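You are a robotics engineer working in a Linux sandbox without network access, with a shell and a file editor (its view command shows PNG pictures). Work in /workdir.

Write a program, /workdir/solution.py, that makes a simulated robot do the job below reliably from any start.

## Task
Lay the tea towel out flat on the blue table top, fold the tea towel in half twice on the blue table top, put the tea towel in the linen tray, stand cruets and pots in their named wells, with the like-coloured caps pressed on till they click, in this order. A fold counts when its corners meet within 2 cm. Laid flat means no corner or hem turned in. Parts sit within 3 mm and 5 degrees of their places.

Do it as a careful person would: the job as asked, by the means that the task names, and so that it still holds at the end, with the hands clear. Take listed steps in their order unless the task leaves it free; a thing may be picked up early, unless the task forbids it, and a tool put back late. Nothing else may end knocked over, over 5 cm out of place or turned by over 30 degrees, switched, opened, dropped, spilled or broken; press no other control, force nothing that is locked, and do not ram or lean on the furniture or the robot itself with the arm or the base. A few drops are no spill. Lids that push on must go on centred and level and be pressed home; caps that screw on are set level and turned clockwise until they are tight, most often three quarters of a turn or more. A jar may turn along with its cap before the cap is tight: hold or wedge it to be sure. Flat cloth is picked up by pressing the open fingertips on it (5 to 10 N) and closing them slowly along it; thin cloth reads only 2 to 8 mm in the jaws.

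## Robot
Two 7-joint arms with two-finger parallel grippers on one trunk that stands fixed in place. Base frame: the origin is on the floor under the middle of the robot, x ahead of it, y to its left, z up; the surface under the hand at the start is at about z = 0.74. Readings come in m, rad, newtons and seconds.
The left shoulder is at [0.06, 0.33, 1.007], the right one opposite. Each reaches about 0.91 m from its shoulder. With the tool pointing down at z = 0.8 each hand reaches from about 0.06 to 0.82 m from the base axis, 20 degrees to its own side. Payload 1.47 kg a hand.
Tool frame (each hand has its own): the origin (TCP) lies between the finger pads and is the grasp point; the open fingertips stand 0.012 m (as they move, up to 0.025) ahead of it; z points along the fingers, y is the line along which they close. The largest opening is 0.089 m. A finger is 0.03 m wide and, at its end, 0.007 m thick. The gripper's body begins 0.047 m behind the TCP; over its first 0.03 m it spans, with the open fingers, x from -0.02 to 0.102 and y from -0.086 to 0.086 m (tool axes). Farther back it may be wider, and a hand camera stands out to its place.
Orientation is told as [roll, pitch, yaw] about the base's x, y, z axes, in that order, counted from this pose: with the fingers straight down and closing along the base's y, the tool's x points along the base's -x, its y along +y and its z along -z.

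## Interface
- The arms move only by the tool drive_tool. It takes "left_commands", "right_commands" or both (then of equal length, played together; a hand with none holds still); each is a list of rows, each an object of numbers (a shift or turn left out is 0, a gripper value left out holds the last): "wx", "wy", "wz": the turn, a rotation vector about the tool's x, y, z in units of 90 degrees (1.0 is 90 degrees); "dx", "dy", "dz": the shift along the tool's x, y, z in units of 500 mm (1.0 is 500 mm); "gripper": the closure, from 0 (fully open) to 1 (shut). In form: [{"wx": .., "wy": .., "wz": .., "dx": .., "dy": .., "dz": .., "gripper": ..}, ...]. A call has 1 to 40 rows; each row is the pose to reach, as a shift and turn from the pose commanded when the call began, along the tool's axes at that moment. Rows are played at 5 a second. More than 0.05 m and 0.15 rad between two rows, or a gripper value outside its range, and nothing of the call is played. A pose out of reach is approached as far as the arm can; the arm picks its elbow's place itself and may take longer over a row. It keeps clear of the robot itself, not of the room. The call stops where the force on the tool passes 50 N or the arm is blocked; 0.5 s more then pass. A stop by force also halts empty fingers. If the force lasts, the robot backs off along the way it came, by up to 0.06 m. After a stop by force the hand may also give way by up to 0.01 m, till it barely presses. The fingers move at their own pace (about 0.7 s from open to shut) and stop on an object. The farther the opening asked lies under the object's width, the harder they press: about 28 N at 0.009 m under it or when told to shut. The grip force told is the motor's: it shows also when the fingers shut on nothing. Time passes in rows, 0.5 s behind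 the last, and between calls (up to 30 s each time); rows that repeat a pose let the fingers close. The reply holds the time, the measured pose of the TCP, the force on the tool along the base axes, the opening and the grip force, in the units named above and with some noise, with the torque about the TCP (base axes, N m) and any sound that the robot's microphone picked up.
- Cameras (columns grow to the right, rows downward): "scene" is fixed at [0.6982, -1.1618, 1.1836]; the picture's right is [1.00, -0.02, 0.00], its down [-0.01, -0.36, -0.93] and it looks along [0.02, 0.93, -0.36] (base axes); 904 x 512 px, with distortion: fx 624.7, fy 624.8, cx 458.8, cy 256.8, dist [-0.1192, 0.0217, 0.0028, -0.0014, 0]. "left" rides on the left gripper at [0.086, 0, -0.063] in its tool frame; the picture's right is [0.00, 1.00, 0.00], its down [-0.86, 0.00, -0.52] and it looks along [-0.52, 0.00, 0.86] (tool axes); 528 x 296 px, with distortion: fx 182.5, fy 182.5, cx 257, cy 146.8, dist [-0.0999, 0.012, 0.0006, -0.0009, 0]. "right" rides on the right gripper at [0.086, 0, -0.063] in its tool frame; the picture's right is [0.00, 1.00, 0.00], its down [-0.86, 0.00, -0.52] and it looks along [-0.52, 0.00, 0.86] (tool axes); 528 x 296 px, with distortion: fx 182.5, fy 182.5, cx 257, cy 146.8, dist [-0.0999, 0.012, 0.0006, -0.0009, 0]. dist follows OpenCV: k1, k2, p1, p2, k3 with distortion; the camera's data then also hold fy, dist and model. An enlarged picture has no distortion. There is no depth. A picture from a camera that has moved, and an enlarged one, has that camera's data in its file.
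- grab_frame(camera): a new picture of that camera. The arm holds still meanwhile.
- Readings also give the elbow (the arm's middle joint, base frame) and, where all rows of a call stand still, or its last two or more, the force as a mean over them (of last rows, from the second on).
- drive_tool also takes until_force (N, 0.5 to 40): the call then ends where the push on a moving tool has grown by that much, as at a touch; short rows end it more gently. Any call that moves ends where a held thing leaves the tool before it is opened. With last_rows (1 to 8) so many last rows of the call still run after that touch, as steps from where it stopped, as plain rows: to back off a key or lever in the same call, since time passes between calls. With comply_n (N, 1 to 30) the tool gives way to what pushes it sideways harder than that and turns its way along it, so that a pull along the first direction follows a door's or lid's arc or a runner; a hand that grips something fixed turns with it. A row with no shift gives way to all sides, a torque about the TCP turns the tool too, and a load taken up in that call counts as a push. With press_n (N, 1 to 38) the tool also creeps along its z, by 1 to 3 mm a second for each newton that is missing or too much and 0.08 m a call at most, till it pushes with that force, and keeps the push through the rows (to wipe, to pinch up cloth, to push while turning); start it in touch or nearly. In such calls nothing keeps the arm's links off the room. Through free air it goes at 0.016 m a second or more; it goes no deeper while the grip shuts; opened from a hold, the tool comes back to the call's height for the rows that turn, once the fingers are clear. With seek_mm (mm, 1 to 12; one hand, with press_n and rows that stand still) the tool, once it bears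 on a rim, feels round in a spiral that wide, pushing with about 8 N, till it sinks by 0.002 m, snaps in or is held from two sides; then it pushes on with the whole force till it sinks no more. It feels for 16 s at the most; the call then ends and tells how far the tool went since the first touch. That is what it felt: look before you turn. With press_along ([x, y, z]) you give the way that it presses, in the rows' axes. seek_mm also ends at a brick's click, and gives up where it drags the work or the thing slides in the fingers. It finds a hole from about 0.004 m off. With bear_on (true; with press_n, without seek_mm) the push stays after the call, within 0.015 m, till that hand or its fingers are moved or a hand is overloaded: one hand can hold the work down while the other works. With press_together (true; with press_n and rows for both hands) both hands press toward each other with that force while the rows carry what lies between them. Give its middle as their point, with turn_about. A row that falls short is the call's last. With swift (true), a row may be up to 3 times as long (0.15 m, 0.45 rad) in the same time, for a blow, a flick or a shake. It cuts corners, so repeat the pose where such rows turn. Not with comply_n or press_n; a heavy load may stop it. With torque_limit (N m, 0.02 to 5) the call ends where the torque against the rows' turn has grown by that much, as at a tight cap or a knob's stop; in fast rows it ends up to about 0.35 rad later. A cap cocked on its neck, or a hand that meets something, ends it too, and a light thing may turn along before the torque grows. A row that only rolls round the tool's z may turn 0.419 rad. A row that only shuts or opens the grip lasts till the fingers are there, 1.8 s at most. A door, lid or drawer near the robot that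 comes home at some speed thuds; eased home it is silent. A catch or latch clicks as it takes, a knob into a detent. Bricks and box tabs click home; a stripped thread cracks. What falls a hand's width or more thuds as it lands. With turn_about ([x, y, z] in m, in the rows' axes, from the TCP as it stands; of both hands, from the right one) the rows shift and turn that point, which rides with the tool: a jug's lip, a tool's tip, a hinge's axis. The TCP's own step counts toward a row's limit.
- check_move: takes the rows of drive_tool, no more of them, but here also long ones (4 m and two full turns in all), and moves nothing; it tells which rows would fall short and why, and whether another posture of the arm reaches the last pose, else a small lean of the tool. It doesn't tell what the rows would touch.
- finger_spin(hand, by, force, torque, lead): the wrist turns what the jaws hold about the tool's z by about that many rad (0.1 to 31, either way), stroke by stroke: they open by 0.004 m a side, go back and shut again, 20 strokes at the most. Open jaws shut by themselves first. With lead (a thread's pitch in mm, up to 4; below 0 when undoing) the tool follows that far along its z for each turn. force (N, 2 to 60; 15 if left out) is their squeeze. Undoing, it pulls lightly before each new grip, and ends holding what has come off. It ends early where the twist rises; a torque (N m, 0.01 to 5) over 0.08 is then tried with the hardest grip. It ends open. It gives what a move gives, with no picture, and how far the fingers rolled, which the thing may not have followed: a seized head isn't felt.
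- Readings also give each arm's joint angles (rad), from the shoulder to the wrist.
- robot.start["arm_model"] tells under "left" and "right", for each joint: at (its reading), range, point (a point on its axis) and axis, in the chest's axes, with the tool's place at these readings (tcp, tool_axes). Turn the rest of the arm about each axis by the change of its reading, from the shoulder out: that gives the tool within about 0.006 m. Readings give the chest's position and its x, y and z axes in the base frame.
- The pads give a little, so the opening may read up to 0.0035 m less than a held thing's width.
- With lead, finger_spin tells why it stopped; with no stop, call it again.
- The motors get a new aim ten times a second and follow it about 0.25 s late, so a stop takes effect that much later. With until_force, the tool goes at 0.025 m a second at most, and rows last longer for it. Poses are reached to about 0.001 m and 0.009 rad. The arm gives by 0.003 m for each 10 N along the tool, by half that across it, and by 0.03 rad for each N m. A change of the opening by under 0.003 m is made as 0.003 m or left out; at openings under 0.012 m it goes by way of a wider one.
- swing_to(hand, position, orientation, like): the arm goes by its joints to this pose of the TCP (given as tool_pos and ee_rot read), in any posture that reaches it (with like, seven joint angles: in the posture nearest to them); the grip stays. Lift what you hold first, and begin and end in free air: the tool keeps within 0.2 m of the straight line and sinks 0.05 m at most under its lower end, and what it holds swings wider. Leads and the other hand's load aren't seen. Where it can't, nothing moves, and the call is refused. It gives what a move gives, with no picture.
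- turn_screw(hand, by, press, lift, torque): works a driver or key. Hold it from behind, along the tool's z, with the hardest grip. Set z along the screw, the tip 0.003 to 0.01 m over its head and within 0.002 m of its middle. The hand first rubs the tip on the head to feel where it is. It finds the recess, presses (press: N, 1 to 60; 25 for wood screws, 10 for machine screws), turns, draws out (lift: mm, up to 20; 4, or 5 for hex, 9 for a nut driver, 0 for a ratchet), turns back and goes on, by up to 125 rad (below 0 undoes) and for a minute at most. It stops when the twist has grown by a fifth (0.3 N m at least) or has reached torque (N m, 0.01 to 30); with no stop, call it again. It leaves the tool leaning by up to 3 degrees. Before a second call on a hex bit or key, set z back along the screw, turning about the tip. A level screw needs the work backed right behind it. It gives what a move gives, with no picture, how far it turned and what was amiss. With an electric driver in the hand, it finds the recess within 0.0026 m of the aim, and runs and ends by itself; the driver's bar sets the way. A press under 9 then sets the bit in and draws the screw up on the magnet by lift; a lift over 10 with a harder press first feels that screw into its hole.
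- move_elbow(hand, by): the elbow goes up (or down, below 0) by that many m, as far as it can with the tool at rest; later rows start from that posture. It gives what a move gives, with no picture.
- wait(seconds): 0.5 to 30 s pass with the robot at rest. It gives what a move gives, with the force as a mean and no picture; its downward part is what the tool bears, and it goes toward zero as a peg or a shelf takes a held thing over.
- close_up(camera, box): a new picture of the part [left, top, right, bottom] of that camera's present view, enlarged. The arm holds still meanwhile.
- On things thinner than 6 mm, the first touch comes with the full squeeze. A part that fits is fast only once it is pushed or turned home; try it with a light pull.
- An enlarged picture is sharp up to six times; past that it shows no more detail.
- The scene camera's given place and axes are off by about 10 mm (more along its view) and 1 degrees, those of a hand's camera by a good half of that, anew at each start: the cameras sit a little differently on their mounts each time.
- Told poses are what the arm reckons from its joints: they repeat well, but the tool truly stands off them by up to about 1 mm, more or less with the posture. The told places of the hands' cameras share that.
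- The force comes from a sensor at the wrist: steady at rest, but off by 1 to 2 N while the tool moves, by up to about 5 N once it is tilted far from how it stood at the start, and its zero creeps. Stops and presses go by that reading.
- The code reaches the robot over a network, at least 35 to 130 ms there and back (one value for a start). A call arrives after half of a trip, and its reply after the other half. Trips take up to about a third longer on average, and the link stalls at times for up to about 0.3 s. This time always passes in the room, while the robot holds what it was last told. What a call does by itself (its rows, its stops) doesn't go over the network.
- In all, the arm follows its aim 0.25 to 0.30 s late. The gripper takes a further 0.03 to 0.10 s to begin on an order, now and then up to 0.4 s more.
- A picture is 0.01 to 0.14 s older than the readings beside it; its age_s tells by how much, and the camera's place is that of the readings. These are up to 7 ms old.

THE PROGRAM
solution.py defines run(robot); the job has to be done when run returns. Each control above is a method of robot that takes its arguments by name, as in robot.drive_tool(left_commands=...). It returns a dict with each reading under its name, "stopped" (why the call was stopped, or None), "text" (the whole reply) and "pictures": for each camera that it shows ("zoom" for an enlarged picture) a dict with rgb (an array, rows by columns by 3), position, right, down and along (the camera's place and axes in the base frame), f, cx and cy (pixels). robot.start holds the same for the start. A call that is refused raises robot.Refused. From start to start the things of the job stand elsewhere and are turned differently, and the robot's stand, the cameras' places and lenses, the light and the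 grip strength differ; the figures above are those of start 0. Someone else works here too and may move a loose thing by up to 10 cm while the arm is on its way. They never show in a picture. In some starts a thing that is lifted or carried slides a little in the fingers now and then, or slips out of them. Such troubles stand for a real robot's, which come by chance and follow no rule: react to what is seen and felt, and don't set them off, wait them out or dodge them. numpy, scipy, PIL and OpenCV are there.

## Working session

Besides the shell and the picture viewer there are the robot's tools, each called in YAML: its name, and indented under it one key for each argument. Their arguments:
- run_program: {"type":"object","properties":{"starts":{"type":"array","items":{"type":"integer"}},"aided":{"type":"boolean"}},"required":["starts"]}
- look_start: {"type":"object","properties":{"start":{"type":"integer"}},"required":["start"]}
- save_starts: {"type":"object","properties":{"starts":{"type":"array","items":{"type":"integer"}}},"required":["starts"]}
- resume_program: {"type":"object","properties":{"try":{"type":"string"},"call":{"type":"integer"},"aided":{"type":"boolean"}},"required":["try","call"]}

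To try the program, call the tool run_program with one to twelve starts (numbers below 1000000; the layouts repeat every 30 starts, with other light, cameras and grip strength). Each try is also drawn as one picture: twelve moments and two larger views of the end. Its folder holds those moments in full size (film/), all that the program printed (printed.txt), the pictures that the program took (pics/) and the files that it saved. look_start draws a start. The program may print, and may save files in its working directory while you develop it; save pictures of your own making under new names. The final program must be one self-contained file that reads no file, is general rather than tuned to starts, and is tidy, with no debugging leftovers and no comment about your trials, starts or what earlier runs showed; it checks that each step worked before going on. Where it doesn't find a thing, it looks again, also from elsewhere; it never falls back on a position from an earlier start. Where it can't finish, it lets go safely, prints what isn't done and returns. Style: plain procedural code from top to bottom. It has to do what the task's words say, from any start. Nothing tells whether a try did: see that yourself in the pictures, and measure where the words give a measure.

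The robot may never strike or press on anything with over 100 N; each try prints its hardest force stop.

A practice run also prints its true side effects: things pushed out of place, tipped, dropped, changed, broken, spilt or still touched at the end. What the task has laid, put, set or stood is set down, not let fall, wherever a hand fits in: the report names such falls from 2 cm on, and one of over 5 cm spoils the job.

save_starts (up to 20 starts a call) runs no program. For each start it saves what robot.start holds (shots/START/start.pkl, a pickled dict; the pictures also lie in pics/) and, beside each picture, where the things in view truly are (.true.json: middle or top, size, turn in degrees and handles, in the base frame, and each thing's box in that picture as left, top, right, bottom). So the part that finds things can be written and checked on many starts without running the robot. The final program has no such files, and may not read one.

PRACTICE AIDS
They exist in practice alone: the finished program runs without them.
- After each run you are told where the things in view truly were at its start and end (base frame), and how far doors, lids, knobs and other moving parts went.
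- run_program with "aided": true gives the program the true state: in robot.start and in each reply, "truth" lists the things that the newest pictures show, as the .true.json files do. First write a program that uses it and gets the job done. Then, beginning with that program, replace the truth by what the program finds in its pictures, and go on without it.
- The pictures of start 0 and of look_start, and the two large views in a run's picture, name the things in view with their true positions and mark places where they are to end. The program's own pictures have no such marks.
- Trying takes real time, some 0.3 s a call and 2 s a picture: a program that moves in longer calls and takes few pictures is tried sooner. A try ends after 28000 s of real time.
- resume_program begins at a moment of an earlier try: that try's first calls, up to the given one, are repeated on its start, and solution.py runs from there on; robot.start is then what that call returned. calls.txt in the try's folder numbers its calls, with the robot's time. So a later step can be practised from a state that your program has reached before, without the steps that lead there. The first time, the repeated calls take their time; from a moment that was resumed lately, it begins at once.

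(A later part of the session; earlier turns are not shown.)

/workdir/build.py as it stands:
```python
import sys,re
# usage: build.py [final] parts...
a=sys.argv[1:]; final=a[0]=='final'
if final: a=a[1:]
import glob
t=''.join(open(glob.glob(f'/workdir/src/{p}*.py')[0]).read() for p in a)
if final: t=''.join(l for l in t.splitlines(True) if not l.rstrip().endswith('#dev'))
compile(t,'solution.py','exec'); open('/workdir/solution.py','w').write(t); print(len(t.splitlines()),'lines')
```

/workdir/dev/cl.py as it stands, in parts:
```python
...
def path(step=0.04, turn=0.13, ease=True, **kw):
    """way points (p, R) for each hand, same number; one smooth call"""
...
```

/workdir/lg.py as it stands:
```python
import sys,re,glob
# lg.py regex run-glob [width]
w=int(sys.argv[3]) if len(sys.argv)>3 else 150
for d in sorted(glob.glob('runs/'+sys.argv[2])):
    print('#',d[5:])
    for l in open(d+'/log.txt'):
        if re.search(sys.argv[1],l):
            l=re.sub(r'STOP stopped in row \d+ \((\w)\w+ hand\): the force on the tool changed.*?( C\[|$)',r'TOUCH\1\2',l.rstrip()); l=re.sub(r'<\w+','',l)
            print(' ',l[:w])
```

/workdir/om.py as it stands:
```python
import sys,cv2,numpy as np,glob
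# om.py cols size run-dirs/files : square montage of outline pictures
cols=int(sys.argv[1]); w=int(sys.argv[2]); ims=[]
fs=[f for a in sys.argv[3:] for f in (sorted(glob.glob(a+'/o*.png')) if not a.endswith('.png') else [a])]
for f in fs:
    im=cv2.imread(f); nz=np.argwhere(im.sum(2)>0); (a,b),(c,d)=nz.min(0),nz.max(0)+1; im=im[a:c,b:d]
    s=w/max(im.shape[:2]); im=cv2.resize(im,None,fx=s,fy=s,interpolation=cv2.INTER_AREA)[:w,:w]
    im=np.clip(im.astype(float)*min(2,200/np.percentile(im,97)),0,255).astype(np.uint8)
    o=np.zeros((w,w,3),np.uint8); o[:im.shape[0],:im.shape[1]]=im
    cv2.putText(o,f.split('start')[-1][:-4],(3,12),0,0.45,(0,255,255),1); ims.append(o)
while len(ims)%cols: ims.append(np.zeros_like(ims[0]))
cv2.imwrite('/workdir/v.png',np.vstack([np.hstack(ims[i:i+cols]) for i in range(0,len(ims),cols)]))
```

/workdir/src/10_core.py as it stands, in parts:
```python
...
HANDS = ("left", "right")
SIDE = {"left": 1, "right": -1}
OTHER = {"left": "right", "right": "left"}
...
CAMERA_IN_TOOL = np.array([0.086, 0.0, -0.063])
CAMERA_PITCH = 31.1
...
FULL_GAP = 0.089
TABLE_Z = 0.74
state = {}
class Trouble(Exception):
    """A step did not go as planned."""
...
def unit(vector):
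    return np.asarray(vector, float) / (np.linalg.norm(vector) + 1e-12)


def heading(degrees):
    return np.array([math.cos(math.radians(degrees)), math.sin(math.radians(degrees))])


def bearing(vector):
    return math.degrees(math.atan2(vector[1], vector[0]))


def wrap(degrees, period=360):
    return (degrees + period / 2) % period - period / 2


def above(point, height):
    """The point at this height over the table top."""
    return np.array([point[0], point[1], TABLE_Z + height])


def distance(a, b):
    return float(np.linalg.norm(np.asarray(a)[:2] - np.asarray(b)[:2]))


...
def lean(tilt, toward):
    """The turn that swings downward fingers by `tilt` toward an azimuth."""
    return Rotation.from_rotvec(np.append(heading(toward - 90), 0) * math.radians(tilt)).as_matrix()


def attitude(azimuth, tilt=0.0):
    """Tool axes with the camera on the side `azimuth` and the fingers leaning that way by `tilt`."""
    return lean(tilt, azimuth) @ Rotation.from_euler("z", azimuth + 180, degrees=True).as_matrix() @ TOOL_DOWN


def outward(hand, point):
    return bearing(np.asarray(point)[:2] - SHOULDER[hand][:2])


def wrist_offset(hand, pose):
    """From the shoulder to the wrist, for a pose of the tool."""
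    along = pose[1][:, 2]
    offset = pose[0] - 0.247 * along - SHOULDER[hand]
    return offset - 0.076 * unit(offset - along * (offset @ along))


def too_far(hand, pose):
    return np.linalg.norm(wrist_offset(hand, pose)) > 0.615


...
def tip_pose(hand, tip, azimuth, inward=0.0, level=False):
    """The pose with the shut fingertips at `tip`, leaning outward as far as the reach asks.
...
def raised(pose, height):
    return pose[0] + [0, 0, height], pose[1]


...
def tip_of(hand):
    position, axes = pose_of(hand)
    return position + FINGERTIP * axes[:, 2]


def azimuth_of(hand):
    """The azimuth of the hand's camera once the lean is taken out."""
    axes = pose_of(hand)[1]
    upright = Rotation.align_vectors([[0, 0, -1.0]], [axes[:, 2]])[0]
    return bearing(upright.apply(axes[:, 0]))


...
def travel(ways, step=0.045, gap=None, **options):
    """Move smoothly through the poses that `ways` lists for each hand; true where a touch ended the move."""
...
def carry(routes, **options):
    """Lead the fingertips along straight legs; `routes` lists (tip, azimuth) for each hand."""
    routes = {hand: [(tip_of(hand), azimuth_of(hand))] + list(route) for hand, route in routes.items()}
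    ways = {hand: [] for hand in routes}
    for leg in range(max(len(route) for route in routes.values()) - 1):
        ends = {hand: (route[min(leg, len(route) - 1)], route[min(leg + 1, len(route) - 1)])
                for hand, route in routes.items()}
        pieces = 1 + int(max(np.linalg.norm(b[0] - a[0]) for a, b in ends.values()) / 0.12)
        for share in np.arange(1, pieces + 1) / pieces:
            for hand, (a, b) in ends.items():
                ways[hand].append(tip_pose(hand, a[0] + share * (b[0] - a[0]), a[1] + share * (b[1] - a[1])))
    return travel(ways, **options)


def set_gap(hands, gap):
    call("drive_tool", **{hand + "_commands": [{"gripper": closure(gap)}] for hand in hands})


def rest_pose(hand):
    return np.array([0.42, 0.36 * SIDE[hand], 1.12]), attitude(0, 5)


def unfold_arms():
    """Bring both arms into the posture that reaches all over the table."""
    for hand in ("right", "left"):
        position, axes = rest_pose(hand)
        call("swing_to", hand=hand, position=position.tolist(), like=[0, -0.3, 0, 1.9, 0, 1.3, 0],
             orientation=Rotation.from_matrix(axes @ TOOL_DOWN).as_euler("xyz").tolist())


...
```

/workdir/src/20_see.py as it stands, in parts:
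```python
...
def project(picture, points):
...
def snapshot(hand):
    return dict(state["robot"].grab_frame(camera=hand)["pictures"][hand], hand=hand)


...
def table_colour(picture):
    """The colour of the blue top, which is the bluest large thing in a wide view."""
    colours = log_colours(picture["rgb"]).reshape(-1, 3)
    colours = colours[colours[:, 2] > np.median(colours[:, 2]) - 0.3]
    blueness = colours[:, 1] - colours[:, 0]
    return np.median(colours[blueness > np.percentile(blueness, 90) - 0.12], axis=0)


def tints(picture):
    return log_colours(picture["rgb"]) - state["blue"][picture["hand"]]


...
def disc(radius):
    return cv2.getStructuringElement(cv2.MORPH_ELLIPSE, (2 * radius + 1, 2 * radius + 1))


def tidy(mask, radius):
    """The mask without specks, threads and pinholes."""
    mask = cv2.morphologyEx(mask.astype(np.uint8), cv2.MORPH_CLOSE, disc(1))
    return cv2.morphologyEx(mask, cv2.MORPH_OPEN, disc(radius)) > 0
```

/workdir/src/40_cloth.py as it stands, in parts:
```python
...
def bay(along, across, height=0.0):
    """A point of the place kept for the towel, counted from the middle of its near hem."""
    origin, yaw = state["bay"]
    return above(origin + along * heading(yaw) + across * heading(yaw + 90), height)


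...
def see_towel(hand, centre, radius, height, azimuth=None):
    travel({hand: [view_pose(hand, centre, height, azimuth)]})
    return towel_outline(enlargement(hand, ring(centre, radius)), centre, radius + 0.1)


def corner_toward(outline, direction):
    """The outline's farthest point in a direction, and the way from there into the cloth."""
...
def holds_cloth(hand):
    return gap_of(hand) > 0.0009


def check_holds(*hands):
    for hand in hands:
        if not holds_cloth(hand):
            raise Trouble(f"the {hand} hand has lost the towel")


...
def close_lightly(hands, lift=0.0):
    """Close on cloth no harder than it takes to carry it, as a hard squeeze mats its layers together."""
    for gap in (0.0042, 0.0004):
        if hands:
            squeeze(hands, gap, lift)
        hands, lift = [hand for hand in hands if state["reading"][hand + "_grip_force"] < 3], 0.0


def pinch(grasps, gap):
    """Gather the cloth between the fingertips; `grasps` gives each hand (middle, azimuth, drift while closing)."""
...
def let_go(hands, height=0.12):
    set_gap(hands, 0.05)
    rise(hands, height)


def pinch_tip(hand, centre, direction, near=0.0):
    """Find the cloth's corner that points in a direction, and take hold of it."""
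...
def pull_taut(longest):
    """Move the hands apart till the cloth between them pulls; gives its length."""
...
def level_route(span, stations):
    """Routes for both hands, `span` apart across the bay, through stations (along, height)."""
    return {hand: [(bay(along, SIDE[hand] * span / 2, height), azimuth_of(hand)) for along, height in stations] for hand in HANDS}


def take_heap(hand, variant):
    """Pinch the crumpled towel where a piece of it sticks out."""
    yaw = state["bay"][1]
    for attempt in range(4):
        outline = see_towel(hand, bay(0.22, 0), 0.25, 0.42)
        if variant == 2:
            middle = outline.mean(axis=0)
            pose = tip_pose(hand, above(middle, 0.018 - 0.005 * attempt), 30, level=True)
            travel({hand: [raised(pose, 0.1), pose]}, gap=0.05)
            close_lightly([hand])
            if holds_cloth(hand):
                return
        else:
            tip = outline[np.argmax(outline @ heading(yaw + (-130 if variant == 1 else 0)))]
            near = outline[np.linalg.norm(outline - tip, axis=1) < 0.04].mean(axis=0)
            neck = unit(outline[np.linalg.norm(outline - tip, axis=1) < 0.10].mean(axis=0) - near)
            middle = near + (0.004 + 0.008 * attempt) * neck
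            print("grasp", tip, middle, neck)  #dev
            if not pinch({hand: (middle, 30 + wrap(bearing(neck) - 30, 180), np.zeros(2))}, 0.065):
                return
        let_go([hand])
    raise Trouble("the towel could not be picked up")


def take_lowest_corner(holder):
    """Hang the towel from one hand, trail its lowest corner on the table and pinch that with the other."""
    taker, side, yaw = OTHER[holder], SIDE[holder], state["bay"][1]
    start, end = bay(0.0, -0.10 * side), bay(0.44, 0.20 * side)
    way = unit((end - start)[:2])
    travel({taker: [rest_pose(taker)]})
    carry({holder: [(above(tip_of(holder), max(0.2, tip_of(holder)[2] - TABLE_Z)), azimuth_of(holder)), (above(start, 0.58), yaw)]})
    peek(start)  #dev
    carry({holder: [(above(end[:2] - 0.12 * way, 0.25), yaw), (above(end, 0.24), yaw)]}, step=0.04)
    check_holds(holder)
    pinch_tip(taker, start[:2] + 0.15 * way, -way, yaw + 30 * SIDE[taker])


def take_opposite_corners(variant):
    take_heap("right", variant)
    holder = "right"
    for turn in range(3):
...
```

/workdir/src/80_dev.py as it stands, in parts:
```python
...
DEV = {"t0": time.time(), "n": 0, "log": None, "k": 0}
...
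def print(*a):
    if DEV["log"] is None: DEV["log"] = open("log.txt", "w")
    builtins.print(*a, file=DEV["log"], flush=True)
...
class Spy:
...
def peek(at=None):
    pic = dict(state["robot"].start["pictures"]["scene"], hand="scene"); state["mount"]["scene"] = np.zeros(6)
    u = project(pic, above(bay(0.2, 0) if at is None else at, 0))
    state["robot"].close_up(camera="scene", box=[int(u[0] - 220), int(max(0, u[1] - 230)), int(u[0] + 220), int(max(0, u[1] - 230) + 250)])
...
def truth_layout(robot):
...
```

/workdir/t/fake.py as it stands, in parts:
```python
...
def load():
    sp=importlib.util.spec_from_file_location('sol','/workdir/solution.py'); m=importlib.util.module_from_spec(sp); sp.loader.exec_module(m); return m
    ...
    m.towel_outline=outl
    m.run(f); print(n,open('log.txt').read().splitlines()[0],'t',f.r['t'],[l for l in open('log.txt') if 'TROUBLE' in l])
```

```bash
cd /workdir
python3 - <<'E'
import re
p='/workdir/src/10_core.py'; t=open(p).read()
t=t.replace("""        pieces = 1 + int(max(np.linalg.norm(b[0] - a[0]) for a, b in ends.values()) / 0.12)
""","""        pieces = 1 + int(max(np.linalg.norm(b[0] - a[0]) / 0.12 + abs(b[1] - a[1]) / 90 for a, b in ends.values()))
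""")
t=t.replace("""def too_far(hand, pose):
    return np.linalg.norm(wrist_offset(hand, pose)) > 0.615
""","""def too_far(hand, pose, limit=0.615):
    return np.linalg.norm(wrist_offset(hand, pose)) > limit
""")
open(p,'w').write(t)
p='/workdir/src/40_cloth.py'; t=open(p).read()
a=t.index("def take_heap"); 
t=t[:a]+'''def take_heap(hand, variant):
    """Pinch the crumpled towel where a piece of it sticks out."""
    yaw = state["bay"][1]
    for attempt in range(4):
        outline = see_towel(hand, bay(0.22, 0), 0.25, 0.42)
        if variant == 2:
            middle = outline.mean(axis=0)
            pose = tip_pose(hand, above(middle, 0.018 - 0.005 * attempt), 30, level=True)
            travel({hand: [raised(pose, 0.1), pose]}, gap=0.04)
            close_lightly([hand])
            if holds_cloth(hand):
                return
        else:
            tip = outline[np.argmax(outline @ heading(yaw - 130))]
            near = outline[np.linalg.norm(outline - tip, axis=1) < 0.04].mean(axis=0)
            neck = unit(outline[np.linalg.norm(outline - tip, axis=1) < 0.10].mean(axis=0) - near)
            middle = near + (0.004 + 0.008 * attempt) * neck
            print("grasp", tip, middle, neck)  #dev
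            if not pinch({hand: (middle, -30 + wrap(bearing(neck) + 30, 180), np.zeros(2))}, 0.065):
                return
        let_go([hand])
    raise Trouble("the towel could not be picked up")


def hook(hand):
    """Where the hand holds the towel up for the other one."""
    return np.array([0.58, 0.11 * SIDE[hand], 1.52])


def pointing(toward, tilt):
    """Tool axes with the fingers raised toward an azimuth and the camera underneath."""
    return lean(tilt, toward) @ attitude(toward + 180)


def side_view(hand, point, offset):
    """The pose from which the camera looks level at a point, from `offset` degrees off the arm's own direction."""
    toward = outward(hand, point)
    axes = pointing(toward + offset / 2, 90 - CAMERA_PITCH)
    return point - 0.28 * np.append(heading(toward + offset), 0) - axes @ CAMERA_IN_TOOL, axes


def hanging_cloth(picture):
    red, blue, light = np.moveaxis(tints(picture), -1, 0)
    checks = tidy((red > 0.42) & (blue > -0.36 - 0.1 * np.maximum(red - 0.5, 0)) & (blue < 0), 1)
    return cv2.morphologyEx(checks.astype(np.uint8), cv2.MORPH_CLOSE, disc(9))


def lowest_point(pictures, centre, reach):
    """The lowest point that is cloth in all the pictures, within `reach` of a plumb line."""
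    steps = np.arange(-reach, reach + 0.001, 0.004)
    points = np.stack(np.meshgrid(centre[0] + steps, centre[1] + steps, np.arange(0.9, 1.36, 0.004)), axis=-1).reshape(-1, 3)
    for picture in pictures:
        cloth = hanging_cloth(picture)
        pixels = np.round(project(picture, points)).astype(int)
        seen = np.all((pixels >= 0) & (pixels < cloth.shape[::-1]), axis=1)
        points = points[seen][cloth[pixels[seen, 1], pixels[seen, 0]] > 0]
    if len(points) < 50:
        raise Trouble("the hanging towel is not in view")
    low = np.sort(points[:, 2])[3]
    return np.append(np.median(points[points[:, 2] < low + 0.02, :2], axis=0), low)


def find_lowest_corner(hand, plumb):
    pictures = []
    for offset in (-25, 25):
        travel({hand: [side_view(hand, np.append(plumb[:2], 1.12), offset)]})
        pictures.append(snapshot(hand))
    DEV.setdefault("shots", []).extend(dict(p, truth=DEV["truth"], blue=state["blue"][hand], plumb=plumb) for p in pictures)  #dev
    true = min(next(t for t in DEV["truth"] if t["name"] == "tea towel")["own_corners"], key=lambda c: c[2])  #dev
    try:  #dev
        print("LOW1", lowest_point(pictures, plumb, 0.14) - true, "true", np.array(true) - plumb)  #dev
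    except Trouble:  #dev
        print("LOW1 none")  #dev
    pictures = []
    for offset in (25, -25):
        travel({hand: [side_view(hand, np.append(plumb[:2], true[2] + 0.02), offset)]})
        pictures.append(snapshot(hand))
    DEV.setdefault("shots", []).extend(dict(p, truth=DEV["truth"], blue=state["blue"][hand], plumb=plumb) for p in pictures)  #dev
    pickle.dump(DEV["shots"], open("shots.pkl", "wb"))  #dev
    true = min(next(t for t in DEV["truth"] if t["name"] == "tea towel")["own_corners"], key=lambda c: c[2])  #dev
    try:  #dev
        print("LOW2", lowest_point(pictures, plumb, 0.14) - true, "true", np.array(true) - plumb)  #dev
    except Trouble:  #dev
        print("LOW2 none")  #dev
    return np.array(true)


def take_lowest_corner(holder):
    """Hang the towel from one hand and take its lowest corner with the other."""
    taker = OTHER[holder]
    spin = {hand: 90 * SIDE[hand] for hand in HANDS}
    carry({holder: [(above(tip_of(holder), max(0.2, tip_of(holder)[2] - TABLE_Z)), azimuth_of(holder)), (hook(holder), spin[holder])],
           taker: [(np.array([0.42, 0.30 * SIDE[taker], 1.15]), 130 * SIDE[taker])]})
    check_holds(holder)
    corner = find_lowest_corner(taker, hook(holder))
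    axes = pointing(outward(taker, corner), 85)
    grasp = corner + [0, 0, 0.018] - 0.003 * axes[:, 2]
    travel({taker: [(grasp - 0.11 * axes[:, 2], axes), (grasp, axes)]}, gap=FULL_GAP)
    close_lightly([taker])
    check_holds(*HANDS)
    length = np.linalg.norm(tip_of("left") - tip_of("right"))
    travel({hand: [tip_pose(hand, bay(0.2, SIDE[hand] * (length - 0.05) / 2, 0.45), spin[hand])] for hand in HANDS})
    return pull_taut(0.6)


def take_opposite_corners(variant):
    take_heap("right", variant)
    holder = "right"
    for turn in range(4):
        span = take_lowest_corner(holder)
        if span > 0.49 and turn:
            return span, OTHER[holder]
        loose, holder = holder, OTHER[holder]
        carry({holder: [(hook(holder), 90 * SIDE[holder])],
               loose: [(hook(holder) + [0, 0.45 * span * SIDE[loose], -0.7 * span], 90 * SIDE[loose])]})
        set_gap([loose], FULL_GAP)
    raise Trouble("the towel's opposite corners were not found")


def take_short_side(span, keeper):
    """From two opposite corners, lay the other two on the table and change one hand over to the keeper's neighbour."""
    changer, side, yaw = OTHER[keeper], SIDE[keeper], state["bay"][1]
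    carry(level_route(span - 0.015, [(0.04, 0.33), (0.23, 0.14), (0.31, 0.11)]), step=0.03)
    peek()  #dev
    carry({changer: [(bay(0.31, -0.12 * side, 0.04), azimuth_of(changer))]})
    let_go([changer], 0.2)
    pinch_tip(changer, bay(0.14, 0.05 * side), heading(yaw + 145 * side), yaw - 90 * side)
    carry({keeper: [(bay(0.25, 0.18 * side, 0.25), yaw + 90 * side), (bay(0.2, 0.11 * side, 0.52), yaw + 90 * side)],
           changer: [(bay(0.12, -0.02 * side, 0.25), yaw - 90 * side), (bay(0.2, -0.11 * side, 0.52), yaw - 90 * side)]})


def take_near_corners(variant):
    yaw = state["bay"][1]
    travel({"right": [rest_pose("right")]})
    outline = see_towel("left", bay(0.2, 0), 0.3, 0.42, yaw - 20)
    corners = {hand: corner_toward(outline, heading(yaw + 135 * SIDE[hand]))[0] for hand in HANDS}
    print("near", corners, distance(*corners.values()))  #dev
    across = unit(corners["left"] - corners["right"])
    along = np.array([across[1], -across[0]])
    grasps = {}
    for hand in HANDS:
        inward = -SIDE[hand] * across
        if variant == 1:
            grasps[hand] = (corners[hand] + 0.028 * inward + 0.013 * along, bearing(along), 0.015 * inward)
        else:
            grasps[hand] = (corners[hand] + 0.02 * inward + 0.028 * along, bearing(along) + 90 * SIDE[hand], np.zeros(2))
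    if pinch(grasps, 0.042):
        raise Trouble("a near corner was missed")
    return outline


def lay_toward():
    """Put the free hem down at the far end of the bay and draw the held one to the near end."""
    span = pull_taut(0.33) - 0.008
    far = 0.50
    while any(too_far(hand, tip_pose(hand, bay(far, SIDE[hand] * span / 2, 0.49), azimuth_of(hand)), 0.63) for hand in HANDS):
        far -= 0.01
    print("far", far)  #dev
    carry(level_route(span, [(far, 0.50)]), step=0.03)
    peek(bay(0.4, 0))  #dev
    carry(level_route(span, [(far, 0.47), (far - 0.2, 0.27), (0.08, 0.05), (0.03, 0.012)]), step=0.03)
    check_holds(*HANDS)
    let_go(HANDS, 0.2)
'''
open(p,'w').write(t)
E
cat > src/90_exp.py <<'E'
def run(robot):
    state.update(robot=Spy(robot), reading=robot.start, mount={hand: np.zeros(6) for hand in HANDS})
    truth_layout(robot)
    unfold_arms()
    state["lens"] = {hand: snapshot(hand) for hand in HANDS}
    state["blue"] = {hand: table_colour(state["lens"][hand]) for hand in HANDS}
    variant = {4: 1, 25: 1, 9: 1, 7: 1, 11: 2, 27: 2, 1: 2, 17: 2}.get(DEV["id"], 1)
    yaw = state["bay"][1]
    try:
        print("VARIANT", variant)
        take_short_side(*take_opposite_corners(variant))
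        lay_toward()
        travel({"right": [rest_pose("right")]})
        see_towel("left", bay(0.24, 0), 0.3, 0.45, yaw - 20)
    except (Trouble, robot.Refused) as trouble:
        print("TROUBLE", trouble)
        peek()
E
python3 build.py 10 20 40 80 90 && python3 - <<'E'
import re
t=open('/workdir/t/fake.py').read()
if 'hang' not in t:
    t=t.replace("    m.run(f)","    m.find_lowest_corner=lambda h,p: p+[0.03,0.02,-0.54] # hang\n    m.run(f)")
    open('/workdir/t/fake.py','w').write(t)
E
python3 t/fake.py 4 25 7 2>&1 | tail -12
```

```text
719 lines
4 bay (np.float64(0.04513127816966685), array([0.36, 0.  ]), 0) (0.3350000000000001, -0.5950000000000001) t 93.30000000000001 []
25 bay (np.float64(0.03694505102619492), array([ 0.332, -0.01 ]), 8) (0.28500000000000003, -0.545) t 94.20000000000002 []
7 bay (np.float64(0.04699999999986064), array([0.46, 0.06]), 0) (0.43500000000000005, -0.49500000000000005) t 92.70000000000002 []
```

run_program:
  starts: [4,25,9,7,11,27,1,17]
  aided: true

```text
start 4: the program ran to its end; ended at 93 s after 43 calls; force stops 0; side effects: tea towel is still touched; picture: runs/013_start4/film.png
truly, at the start (base frame, m): tea towel middle [0.581, -0.077, 0.76], its own corners [[0.7, -0.074, 0.743], [0.62, -0.029, 0.741], [0.474, -0.183, 0.749], [0.532, -0.075, 0.779]], 20% lying open; blue table top top [0.68, -0.05, 0.74], turned 90.0 degrees; linen tray top [0.518, 0.336, 0.745], turned 176.0 degrees; wooden cruet stand middle [0.682, -0.293, 0.752], turned 78.0 degrees; oil cruet middle [0.489, -0.485, 0.791], turned 133.0 degrees; vinegar cruet middle [0.389, -0.595, 0.791], turned 31.0 degrees; salt pot middle [0.625, -0.457, 0.77], turned 13.0 degrees; pepper pot middle [0.471, -0.286, 0.77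], turned -93.0 degrees; green cruet cap middle [0.414, -0.479, 0.75], turned -149.0 degrees; purple cruet cap middle [0.531, -0.345, 0.75], turned 52.0 degrees; red thumb nut middle [0.47, -0.69, 0.748], turned 90.0 degrees; red thumb nut middle [0.56, -0.69, 0.748], turned 90.0 degrees; silver trough middle [0.45, -0.753, 0.748], turned -90.0 degrees; linen tray middle [0.518, 0.336, 0.765], turned 176.0 degrees
truly, at the end (base frame, m): tea towel middle [0.583, -0.002, 0.843], its own corners [[0.588, 0.294, 0.91], [0.489, 0.092, 0.741], [0.589, -0.295, 0.906], [0.546, -0.123, 0.741]], 16% lying open; blue table top top [0.68, -0.05, 0.74], turned 90.0 degrees; wooden cruet stand middle [0.682, -0.293, 0.752], turned 78.0 degrees; oil cruet middle [0.489, -0.485, 0.791], turned 133.0 degrees; vinegar cruet middle [0.389, -0.595, 0.791], turned 31.0 degrees; salt pot middle [0.625, -0.457, 0.77], turned 13.0 degrees; pepper pot middle [0.471, -0.286, 0.77], turned -93.0 degrees; green cruet cap middle [0.414, -0.479, 0.75], turned -149.0 degrees; purple cruet cap middle [0.531, -0.345, 0.75], turned 52.0 degrees; linen tray middle [0.518, 0.336, 0.765], turned 176.0 degrees; red thumb nut middle [0.56, -0.69, 0.748], turned 90.0 degrees

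start 25: the program ran to its end; ended at 25 s after 11 calls; force stops 0; side effects: none; picture: runs/013_start25/film.png
truly, at the start (base frame, m): tea towel middle [0.505, -0.035, 0.76], its own corners [[0.629, -0.033, 0.741], [0.555, 0.022, 0.741], [0.374, -0.125, 0.754], [0.417, -0.101, 0.741]], 22% lying open; blue table top top [0.63, 0.0, 0.74], turned 90.0 degrees; linen tray top [0.581, 0.363, 0.745], turned -172.0 degrees; wooden cruet stand middle [0.789, -0.238, 0.752], turned -64.0 degrees; oil cruet middle [0.507, -0.404, 0.791], turned 84.0 degrees; vinegar cruet middle [0.371, -0.24, 0.791], turned -102.0 degrees; salt pot middle [0.514, -0.333, 0.77], turned -21.0 degrees; pepper pot middle [0.327, -0.307, 0.77], turned -56.0 degrees; green cruet cap middle [0.46, -0.258, 0.75], turned -65.0 degrees; purple cruet cap middle [0.305, -0.452, 0.75], turned -31.0 degrees; red thumb nut middle [0.42, -0.64, 0.748], turned 90.0 degrees; red thumb nut middle [0.51, -0.64, 0.748], turned 90.0 degrees
truly, at the end (base frame, m): tea towel middle [0.46, -0.078, 0.758], its own corners [[0.629, -0.036, 0.741], [0.472, -0.019, 0.741], [0.279, -0.068, 0.741], [0.462, -0.064, 0.754]], 26% lying open; blue table top top [0.63, 0.0, 0.74], turned 90.0 degrees; linen tray top [0.581, 0.363, 0.745], turned -172.0 degrees; wooden cruet stand middle [0.789, -0.238, 0.752], turned -64.0 degrees; oil cruet middle [0.507, -0.404, 0.791], turned 84.0 degrees; vinegar cruet middle [0.371, -0.24, 0.791], turned -102.0 degrees; salt pot middle [0.514, -0.333, 0.77], turned -21.0 degrees; pepper pot middle [0.327, -0.307, 0.77], turned -56.0 degrees; green cruet cap middle [0.46, -0.258, 0.75], turned -65.0 degrees; purple cruet cap middle [0.305,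 -0.452, 0.75], turned -31.0 degrees

start 9: the program ran to its end; ended at 84 s after 41 calls; force stops 0; side effects: tea towel is still touched; picture: runs/013_start9/film.png
truly, at the start (base frame, m): tea towel middle [0.593, -0.04, 0.763], its own corners [[0.707, 0.007, 0.741], [0.616, 0.023, 0.741], [0.513, -0.166, 0.743], [0.54, -0.062, 0.757]], 20% lying open; blue table top top [0.73, -0.05, 0.74], turned 90.0 degrees; linen tray top [0.66, 0.258, 0.745], turned 167.0 degrees; wooden cruet stand middle [0.79, -0.399, 0.752], turned 163.0 degrees; oil cruet middle [0.474, -0.32, 0.791], turned 70.0 degrees; vinegar cruet middle [0.445, -0.527, 0.791], turned 10.0 degrees; salt pot middle [0.607, -0.497, 0.77], turned 98.0 degrees; pepper pot middle [0.567, -0.28, 0.77], turned -12.0 degrees; green cruet cap middle [0.694, -0.263, 0.75], turned -117.0 degrees; purple cruet cap middle [0.66, -0.47, 0.75], turned -3.0 degrees; linen tray middle [0.66, 0.258, 0.765], turned 167.0 degrees
truly, at the end (base frame, m): tea towel middle [0.473, -0.076, 1.043], its own corners [[0.473, 0.226, 1.102], [0.488, 0.027, 0.86], [0.474, -0.371, 1.1], [0.484, -0.19, 0.916]], 12% lying open; blue table top top [0.73, -0.05, 0.74], turned 90.0 degrees; linen tray top [0.66, 0.258, 0.745], turned 167.0 degrees; wooden cruet stand middle [0.79, -0.399, 0.752], turned 163.0 degrees; oil cruet middle [0.474, -0.32, 0.791], turned 70.0 degrees; vinegar cruet middle [0.445, -0.527, 0.791], turned 10.0 degrees; salt pot middle [0.607, -0.497, 0.77], turned 98.0 degrees; pepper pot middle [0.567, -0.28, 0.77], turned -12.0 degrees; green cruet cap middle [0.694, -0.263, 0.75], turned -117.0 degrees; purple cruet cap middle [0.66, -0.47, 0.75], turned -3.0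 degrees; linen tray middle [0.66, 0.258, 0.765], turned 167.0 degrees

start 7: the program ran to its end; ended at 28 s after 11 calls; force stops 0; side effects: none; picture: runs/013_start7/film.png
truly, at the start (base frame, m): tea towel middle [0.634, 0.037, 0.758], its own corners [[0.765, 0.062, 0.741], [0.675, 0.086, 0.741], [0.514, -0.063, 0.777], [0.531, -0.071, 0.758]], 22% lying open; blue table top top [0.78, 0.05, 0.74], turned 90.0 degrees; linen tray top [0.695, 0.412, 0.745], turned -174.0 degrees; wooden cruet stand middle [0.734, -0.323, 0.752], turned -91.0 degrees; oil cruet middle [0.601, -0.362, 0.791], turned 176.0 degrees; vinegar cruet middle [0.496, -0.307, 0.791], turned 77.0 degrees; salt pot middle [0.538, -0.413, 0.77], turned -29.0 degrees; pepper pot middle [0.613, -0.167, 0.77], turned -3.0 degrees; green cruet cap middle [0.635, -0.446, 0.75], turned 177.0 degrees; purple cruet cap middle [0.73, -0.172, 0.75], turned 51.0 degrees; red thumb nut middle [0.57, -0.59, 0.748], turned 90.0 degrees; red thumb nut middle [0.66, -0.59, 0.748], turned 90.0 degrees; silver trough middle [0.55, -0.653, 0.748], turned -90.0 degrees
truly, at the end (base frame, m): tea towel middle [0.64, -0.111, 0.765], its own corners [[0.547, -0.112, 0.741], [0.554, -0.042, 0.743], [0.77, -0.063, 0.771], [0.746, -0.09, 0.801]], 17% lying open; blue table top top [0.78, 0.05, 0.74], turned 90.0 degrees; linen tray top [0.695, 0.412, 0.745], turned -174.0 degrees; wooden cruet stand middle [0.734, -0.323, 0.752], turned -91.0 degrees; oil cruet middle [0.601, -0.362, 0.791], turned 176.0 degrees; vinegar cruet middle [0.496, -0.307, 0.791], turned 77.0 degrees; salt pot middle [0.538, -0.413, 0.77], turned -29.0 degrees; pepper pot middle [0.613, -0.167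, 0.77], turned -3.0 degrees; green cruet cap middle [0.635, -0.446, 0.75], turned 177.0 degrees; purple cruet cap middle [0.73, -0.172, 0.75], turned 51.0 degrees

start 11: the program ran to its end; ended at 129 s after 59 calls; force stops 0; side effects: none; picture: runs/013_start11/film.png
truly, at the start (base frame, m): tea towel middle [0.597, 0.001, 0.76], its own corners [[0.73, 0.019, 0.743], [0.642, 0.05, 0.741], [0.492, -0.109, 0.745], [0.503, -0.094, 0.749]], 20% lying open; blue table top top [0.73, 0.0, 0.74], turned 90.0 degrees; linen tray top [0.675, 0.37, 0.745], turned 174.0 degrees; wooden cruet stand middle [0.666, -0.408, 0.752], turned 14.0 degrees; oil cruet middle [0.477, -0.34, 0.791], turned 115.0 degrees; vinegar cruet middle [0.563, -0.281, 0.791], turned 100.0 degrees; salt pot middle [0.523, -0.416, 0.77], turned 80.0 degrees; pepper pot middle [0.733, -0.216, 0.77], turned -59.0 degrees; green cruet cap middle [0.624, -0.247, 0.75], turned 154.0 degrees; purple cruet cap middle [0.448, -0.432, 0.75], turned 9.0 degrees
truly, at the end (base frame, m): tea towel middle [0.62, 0.04, 0.744], its own corners [[0.856, 0.195, 0.741], [0.791, -0.107, 0.744], [0.419, -0.113, 0.741], [0.414, 0.156, 0.741]], 86% lying open; blue table top top [0.73, 0.0, 0.74], turned 90.0 degrees; linen tray top [0.675, 0.37, 0.745], turned 174.0 degrees; wooden cruet stand middle [0.666, -0.408, 0.752], turned 14.0 degrees; oil cruet middle [0.477, -0.34, 0.791], turned 115.0 degrees; vinegar cruet middle [0.563, -0.281, 0.791], turned 100.0 degrees; salt pot middle [0.523, -0.416, 0.77], turned 80.0 degrees; pepper pot middle [0.733, -0.216, 0.77], turned -59.0 degrees; green cruet cap middle [0.624, -0.247, 0.75], turned 154.0 degrees; purple cruet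 cap middle [0.448, -0.432, 0.75], turned 9.0 degrees

start 27: the program ran to its end; ended at 134 s after 59 calls; force stops 0; side effects: none; picture: runs/013_start27/film.png
truly, at the start (base frame, m): tea towel middle [0.609, -0.082, 0.76], its own corners [[0.723, -0.102, 0.741], [0.666, -0.044, 0.741], [0.466, -0.146, 0.741], [0.567, -0.072, 0.764]], 19% lying open; blue table top top [0.73, -0.05, 0.74], turned 90.0 degrees; linen tray top [0.64, 0.244, 0.745], turned 178.0 degrees; wooden cruet stand middle [0.793, -0.418, 0.752], turned 49.0 degrees; oil cruet middle [0.44, -0.237, 0.791], turned -4.0 degrees; vinegar cruet middle [0.623, -0.373, 0.791], turned 75.0 degrees; salt pot middle [0.583, -0.448, 0.77], turned -157.0 degrees; pepper pot middle [0.545, -0.546, 0.77], turned 84.0 degrees; green cruet cap middle [0.599, -0.277, 0.75], turned 14.0 degrees; purple cruet cap middle [0.543, -0.331, 0.75], turned 99.0 degrees; linen tray middle [0.64, 0.244, 0.765], turned 178.0 degrees; red thumb nut middle [0.52, -0.69, 0.748], turned 90.0 degrees; red thumb nut middle [0.61, -0.69, 0.748], turned 90.0 degrees
truly, at the end (base frame, m): tea towel middle [0.635, -0.042, 0.744], its own corners [[0.89, 0.075, 0.743], [0.802, -0.227, 0.747], [0.437, -0.183, 0.741], [0.435, 0.099, 0.741]], 85% lying open; blue table top top [0.73, -0.05, 0.74], turned 90.0 degrees; linen tray top [0.64, 0.244, 0.745], turned 178.0 degrees; wooden cruet stand middle [0.793, -0.418, 0.752], turned 49.0 degrees; oil cruet middle [0.44, -0.237, 0.791], turned -4.0 degrees; vinegar cruet middle [0.623, -0.373, 0.791], turned 75.0 degrees; salt pot middle [0.583, -0.448, 0.77], turned -157.0 degrees; pepper pot middle [0.545, -0.546, 0.77], turned 84.0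 degrees; green cruet cap middle [0.599, -0.277, 0.75], turned 14.0 degrees; purple cruet cap middle [0.543, -0.331, 0.75], turned 99.0 degrees; linen tray middle [0.64, 0.244, 0.765], turned 178.0 degrees

start 1: the program ran to its end; ended at 44 s after 23 calls; force stops 0; side effects: tea towel is still touched; picture: runs/013_start1/film.png
truly, at the start (base frame, m): tea towel middle [0.617, 0.092, 0.762], its own corners [[0.741, 0.092, 0.742], [0.657, 0.135, 0.741], [0.49, 0.009, 0.776], [0.575, 0.096, 0.78]], 18% lying open; blue table top top [0.73, 0.05, 0.74], turned 90.0 degrees; linen tray top [0.691, 0.447, 0.745], turned 178.0 degrees; wooden cruet stand middle [0.772, -0.218, 0.752], turned 110.0 degrees; oil cruet middle [0.485, -0.371, 0.791], turned -10.0 degrees; vinegar cruet middle [0.595, -0.367, 0.791], turned -153.0 degrees; salt pot middle [0.779, -0.397, 0.77], turned 6.0 degrees; pepper pot middle [0.43, -0.164, 0.77], turned 32.0 degrees; green cruet cap middle [0.505, -0.17, 0.75], turned -157.0 degrees; purple cruet cap middle [0.569, -0.434, 0.75], turned -77.0 degrees; silver trough middle [0.5, -0.653, 0.748], turned -90.0 degrees; red thumb nut middle [0.52, -0.59, 0.748], turned 90.0 degrees; silver trough middle [0.5, -0.719, 0.748], turned -90.0 degrees; silver trough middle [0.5, -0.785, 0.748], turned -90.0 degrees; red thumb nut middle [0.61, -0.59, 0.748], turned 90.0 degrees
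truly, at the end (base frame, m): tea towel middle [0.609, -0.066, 1.074], its own corners [[0.543, -0.006, 0.843], [0.595, -0.107, 0.949], [0.643, 0.004, 1.073], [0.622, -0.07, 1.187]], 10% lying open; blue table top top [0.73, 0.05, 0.74], turned 90.0 degrees; wooden cruet stand middle [0.772, -0.218, 0.752], turned 110.0 degrees; oil cruet middle [0.485, -0.371, 0.791], turned -10.0 degrees; vinegar cruet middle [0.595, -0.367, 0.791], turned -153.0 degrees; salt pot middle [0.779, -0.397, 0.77], turned 6.0 degrees; pepper pot middle [0.43, -0.164, 0.77], turned 32.0 degrees; green cruet cap middle [0.505, -0.17, 0.75], turned -157.0 degrees; purple cruet cap middle [0.569, -0.434, 0.75], turned -77.0 degrees

start 17: the program ran to its end; ended at 123 s after 63 calls; force stops 0; side effects: tea towel is still touched; picture: runs/013_start17/film.png
truly, at the start (base frame, m): tea towel middle [0.548, -0.056, 0.76], its own corners [[0.67, -0.038, 0.741], [0.579, -0.011, 0.741], [0.434, -0.143, 0.761], [0.506, -0.021, 0.784]], 21% lying open; blue table top top [0.73, -0.05, 0.74], turned 90.0 degrees; linen tray top [0.632, 0.266, 0.745], turned -178.0 degrees; wooden cruet stand middle [0.85, -0.378, 0.752], turned -165.0 degrees; oil cruet middle [0.67, -0.311, 0.791], turned 57.0 degrees; vinegar cruet middle [0.588, -0.254, 0.791], turned -55.0 degrees; salt pot middle [0.545, -0.418, 0.77], turned -154.0 degrees; pepper pot middle [0.472, -0.359, 0.77], turned -89.0 degrees; green cruet cap middle [0.654, -0.535, 0.75], turned 45.0 degrees; purple cruet cap middle [0.449, -0.203, 0.75], turned -96.0 degrees
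truly, at the end (base frame, m): tea towel middle [0.707, 0.004, 0.765], its own corners [[0.718, 0.258, 0.853], [0.577, 0.11, 0.741], [0.769, -0.195, 0.744], [0.621, -0.127, 0.741]], 34% lying open; blue table top top [0.73, -0.05, 0.74], turned 90.0 degrees; linen tray top [0.632, 0.266, 0.745], turned -178.0 degrees; wooden cruet stand middle [0.85, -0.378, 0.752], turned -165.0 degrees; oil cruet middle [0.67, -0.311, 0.791], turned 57.0 degrees; vinegar cruet middle [0.588, -0.254, 0.791], turned -55.0 degrees; salt pot middle [0.545, -0.418, 0.77], turned -154.0 degrees; pepper pot middle [0.472, -0.359, 0.77], turned -89.0 degrees; green cruet cap middle [0.654, -0.535, 0.75], turned 45.0 degrees; purple cruet cap middle [0.449, -0.203, 0.75], turned -96.0 degrees; linen tray middle [0.632, 0.266, 0.765], turned -178.0 degrees
```

```bash
cd /workdir && python3 lg.py 'TROUBLE|span|LOW|!!|far |squeeze' '013_*' 125 | sed 's/ C\[\[.*//'; python3 om.py 4 400 runs/013_start11 runs/013_start27 runs/013_start17
```

```text
# 013_start1
  8 squeeze t16/49 R[589,90,784] F[0,0,1] g4.4/2
  9 squeeze t18/60 R[589,90,784] F[0,0,0] g2.2/28
  LOW1 [-0.009 -0.001  0.007] true [-0.027  0.005 -0.367]
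  LOW2 [-0.009 -0.001  0.007] true [-0.027  0.005 -0.367]
  20 squeeze t39/175 L[551,-104,1172] F[0,0,0] g9.2/17
  TROUBLE stopped in row 2 (left hand): the held thing left the tool; the commanded pose is now the measured one
# 013_start11
  8 squeeze t16/44 R[584,-4,784] F[0,-1,2] g6.1/6
  LOW1 [-0.002  0.004  0.002] true [ 0.054 -0.03  -0.338]
  LOW2 [0.002 0.002 0.002] true [ 0.054 -0.03  -0.338]
  19 squeeze t38/193 L[631,-139,1200] F[-1,5,1] g3.5/0
  20 squeeze t40/203 L[631,-139,1200] F[-1,5,1] g2.6/28
  span 0.31798549027724393
  LOW1 [ 0.008 -0.011  0.034] true [-0.032 -0.005 -0.51 ]
  LOW2 [ 0.002 -0.025  0.037] true [-0.03  -0.003 -0.509]
  35 squeeze t67/347 R[548,104,1029] F[0,0,0] g3.8/2
  36 squeeze t68/356 R[548,104,1030] F[0,0,0] g2.9/28
  span 0.5801005199339153
  48 squeeze t101/527 L[617,-104,767] F[0,0,2] g3.5/0
  49 squeeze t102/537 L[617,-104,767] F[0,0,1] g2.6/28
  span 0.2605611840279412
  far 0.5
# 013_start17
  8 squeeze t15/38 R[543,-62,783] F[0,0,0] g3.6/8
  LOW1 [0.01  0.024 0.014] true [-0.034 -0.012 -0.35 ]
  LOW2 [0.061 0.004 0.03 ] true [-0.033 -0.012 -0.35 ]
  19 squeeze t37/166 L[544,-121,1189] F[0,1,-4] g3.6/1
  20 squeeze t38/174 L[544,-121,1189] F[0,0,-4] g2.4/28
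  span 0.3823152064586556
  LOW1 [ 0.073 -0.058 -0.004] true [-0.085  0.034 -0.408]
  LOW2 [ 0.073 -0.055 -0.005] true [-0.085  0.035 -0.407]
  35 squeeze t66/329 R[493,143,1131] F[1,0,1] g3.1/1
  36 squeeze t68/337 R[493,143,1131] F[1,0,1] g1.9/28
  span 0.4590259834763533
  LOW1 [-0.002 -0.006  0.014] true [ 0.01  -0.01  -0.502]
  LOW2 [-0.007 -0.001  0.014] true [ 0.011 -0.011 -0.502]
  51 squeeze t97/487 L[588,-119,1036] F[1,0,-4] g4.3/0
  52 squeeze t98/494 L[588,-119,1036] F[1,1,-4] g1.9/28
  span 0.5455256441186297
  62 pinch t123/634 R[582,75,871] F[0,0,0] g49.7/0 !!right hand out of reach,approached as far as the arm can: row 15 (row 15: 
  TROUBLE the right hand did not get where it was sent
# 013_start25
  9 squeeze t19/49 R[372,-87,768] F[0,0,0] g11.8/26
  TROUBLE stopped in row 27 (right hand): the held thing left the tool; the commanded pose is now the measured one
# 013_start27
  8 squeeze t15/40 R[594,-81,784] F[0,0,0] g5.2/3
  9 squeeze t22/85 R[594,-81,784] F[0,0,0] g5.2/2
  LOW1 [-0.023 -0.009  0.006] true [-0.017  0.029 -0.346]
  LOW2 [-0.009 -0.017  0.006] true [-0.015  0.029 -0.346]
  20 squeeze t44/219 L[564,-79,1192] F[0,1,0] g4.9/0
  21 squeeze t45/227 L[564,-79,1192] F[0,1,0] g2.3/24
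  span 0.3411022582313689
  LOW1 [ 0.02  -0.008  0.036] true [-0.064 -0.056 -0.504]
  LOW2 [ 0.014 -0.004  0.032] true [-0.062 -0.056 -0.504]
  36 squeeze t76/380 R[515,53,1035] F[0,0,-1] g3.6/0
  37 squeeze t77/386 R[515,53,1035] F[0,0,0] g2.0/24
  span 0.5794467808988836
  49 squeeze t109/552 L[595,-168,769] F[0,0,2] g2.9/4
  span 0.2622597080962029
  far 0.47
# 013_start4
  9 squeeze t22/60 R[450,-158,767] F[0,0,0] g12.7/0
  10 squeeze t24/74 R[450,-158,767] F[0,0,0] g2.8/28
  LOW1 [-0.008 -0.014  0.032] true [-0.044  0.002 -0.512]
  LOW2 [-0.003 -0.018  0.032] true [-0.045  0.002 -0.512]
  22 squeeze t52/226 L[533,-107,1027] F[0,0,0] g4.1/0
  23 squeeze t54/234 L[533,-107,1027] F[0,0,0] g2.0/28
  span 0.4762574963149056
  LOW1 [-0.032  0.01   0.062] true [-0.032 -0.054 -0.514]
  LOW2 [-0.001  0.003  0.038] true [-0.031 -0.051 -0.514]
  38 squeeze t80/368 R[547,56,1024] F[1,0,0] g3.6/0
  39 squeeze t82/376 R[547,56,1024] F[1,-1,0] g1.5/28
  span 0.5693428014942257
  TROUBLE stopped in row 19 (left hand): the arm was blocked; the commanded pose is now the measured one
# 013_start7
  9 squeeze t20/63 R[512,-49,768] F[0,0,2] g4.4/8
  TROUBLE stopped in row 37 (right hand): the held thing left the tool; the commanded pose is now the measured one
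# 013_start9
  9 squeeze t22/52 R[487,-136,767] F[0,0,0] g3.6/4
  LOW1 [ 0.018 -0.04   0.024] true [ 0.05   0.048 -0.484]
  LOW2 [-0.007 -0.035  0.023] true [ 0.051  0.051 -0.483]
  20 squeeze t43/168 L[628,-58,1056] F[0,0,0] g4.1/0
  21 squeeze t44/176 L[628,-58,1056] F[0,0,0] g1.9/28
  span 0.5540046022999061
  LOW1 [-0.023 -0.026  0.069] true [-0.021 -0.05  -0.517]
  LOW2 [ 0.008 -0.011  0.037] true [-0.02  -0.053 -0.517]
  36 squeeze t72/305 R[558,55,1022] F[0,0,0] g4.1/0
  37 squeeze t73/310 R[558,55,1022] F[0,0,0] g1.9/28
  span 0.5779193414862963
  TROUBLE stopped in row 8 (left hand): the arm was blocked (forearm on something outside); the commanded pose is now the measu
```

View /workdir/v.png

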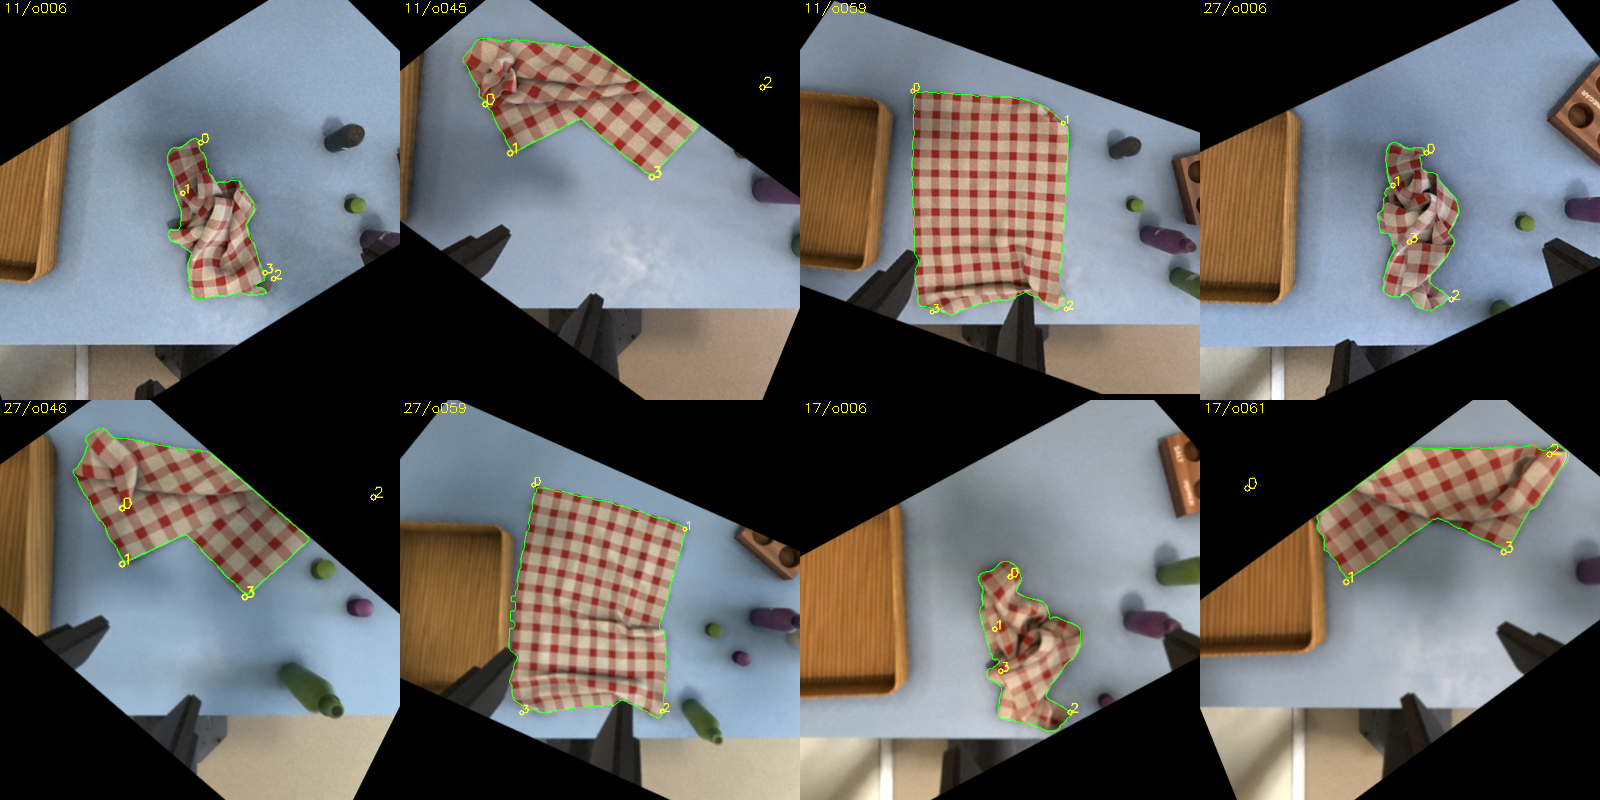

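```bash
cd /workdir && cat > t/hang.py <<'E'
import pickle,glob,sys,cv2,numpy as np
sys.path.insert(0,'/workdir/t'); from fake import load
m=load(); m.state['mount']={h:np.zeros(6) for h in m.HANDS}
ims=[]
for f in sorted(glob.glob('/workdir/runs/013_*/shots.pkl')):
    S=pickle.load(open(f,'rb'))
    for i in range(2,len(S),4):
        for p in S[i:i+2]:
            m.state['blue']={p['hand']:p['blue']}
            im=p['rgb'][...,::-1].copy(); k=m.hanging_cloth(p)
            im=np.clip(im*min(2,200/np.percentile(im,97)),0,255).astype(np.uint8)
            cv2.drawContours(im,cv2.findContours(k,0,1)[0],-1,(0,255,0),1)
            c=min(next(t for t in p['truth'] if t['name']=='tea towel')['own_corners'],key=lambda c:c[2])
            u=m.project(p,np.array(c)).astype(int); cv2.circle(im,tuple(map(int,u)),3,(255,255,0),1)
            im=im[:230,110:410].copy(); cv2.putText(im,f.split('start')[1].split('/')[0]+'/%d'%i,(3,12),0,.45,(0,255,255)); ims.append(im)
while len(ims)%6: ims.append(ims[0]*0)
cv2.imwrite('/workdir/v.png',np.vstack([np.hstack(ims[i:i+6]) for i in range(0,len(ims),6)]))
E
python3 t/hang.py; tail -3 runs/013_start9/log.txt | cut -c1-250; tail -3 runs/013_start4/log.txt | cut -c1-250; tail -3 runs/013_start9/calls.txt | cut -c1-600
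```

```text
span 0.5779193414862963
40 take_short_side t84/362 L[473,209,1113] F[0,0,0] g1.7/28 R[474,-353,1113] F[0,1,-1] g1.7/28 STOP stopped in row 8 (left hand): the arm was blocked (forearm on something outside); the comm C[[63,296,362],[64,96,119],[64,-301,360],[71,-120,177]] o0.
TROUBLE stopped in row 8 (left hand): the arm was blocked (forearm on something outside); the commanded pose is now the measured one
span 0.5693428014942257
42 take_short_side t93/441 L[588,277,909] F[1,0,-1] g2.0/27 R[589,-275,908] F[1,2,-3] g1.5/27 STOP stopped in row 19 (left hand): the arm was blocked; the commanded pose is now the measured C[[228,294,169],[129,92,1],[229,-294,163],[188,-122,1]] o0.1
TROUBLE stopped in row 19 (left hand): the arm was blocked; the commanded pose is now the measured one
39 80.5 s drive_tool
40 83.5 s drive_tool
41 83.5 s close_up
```

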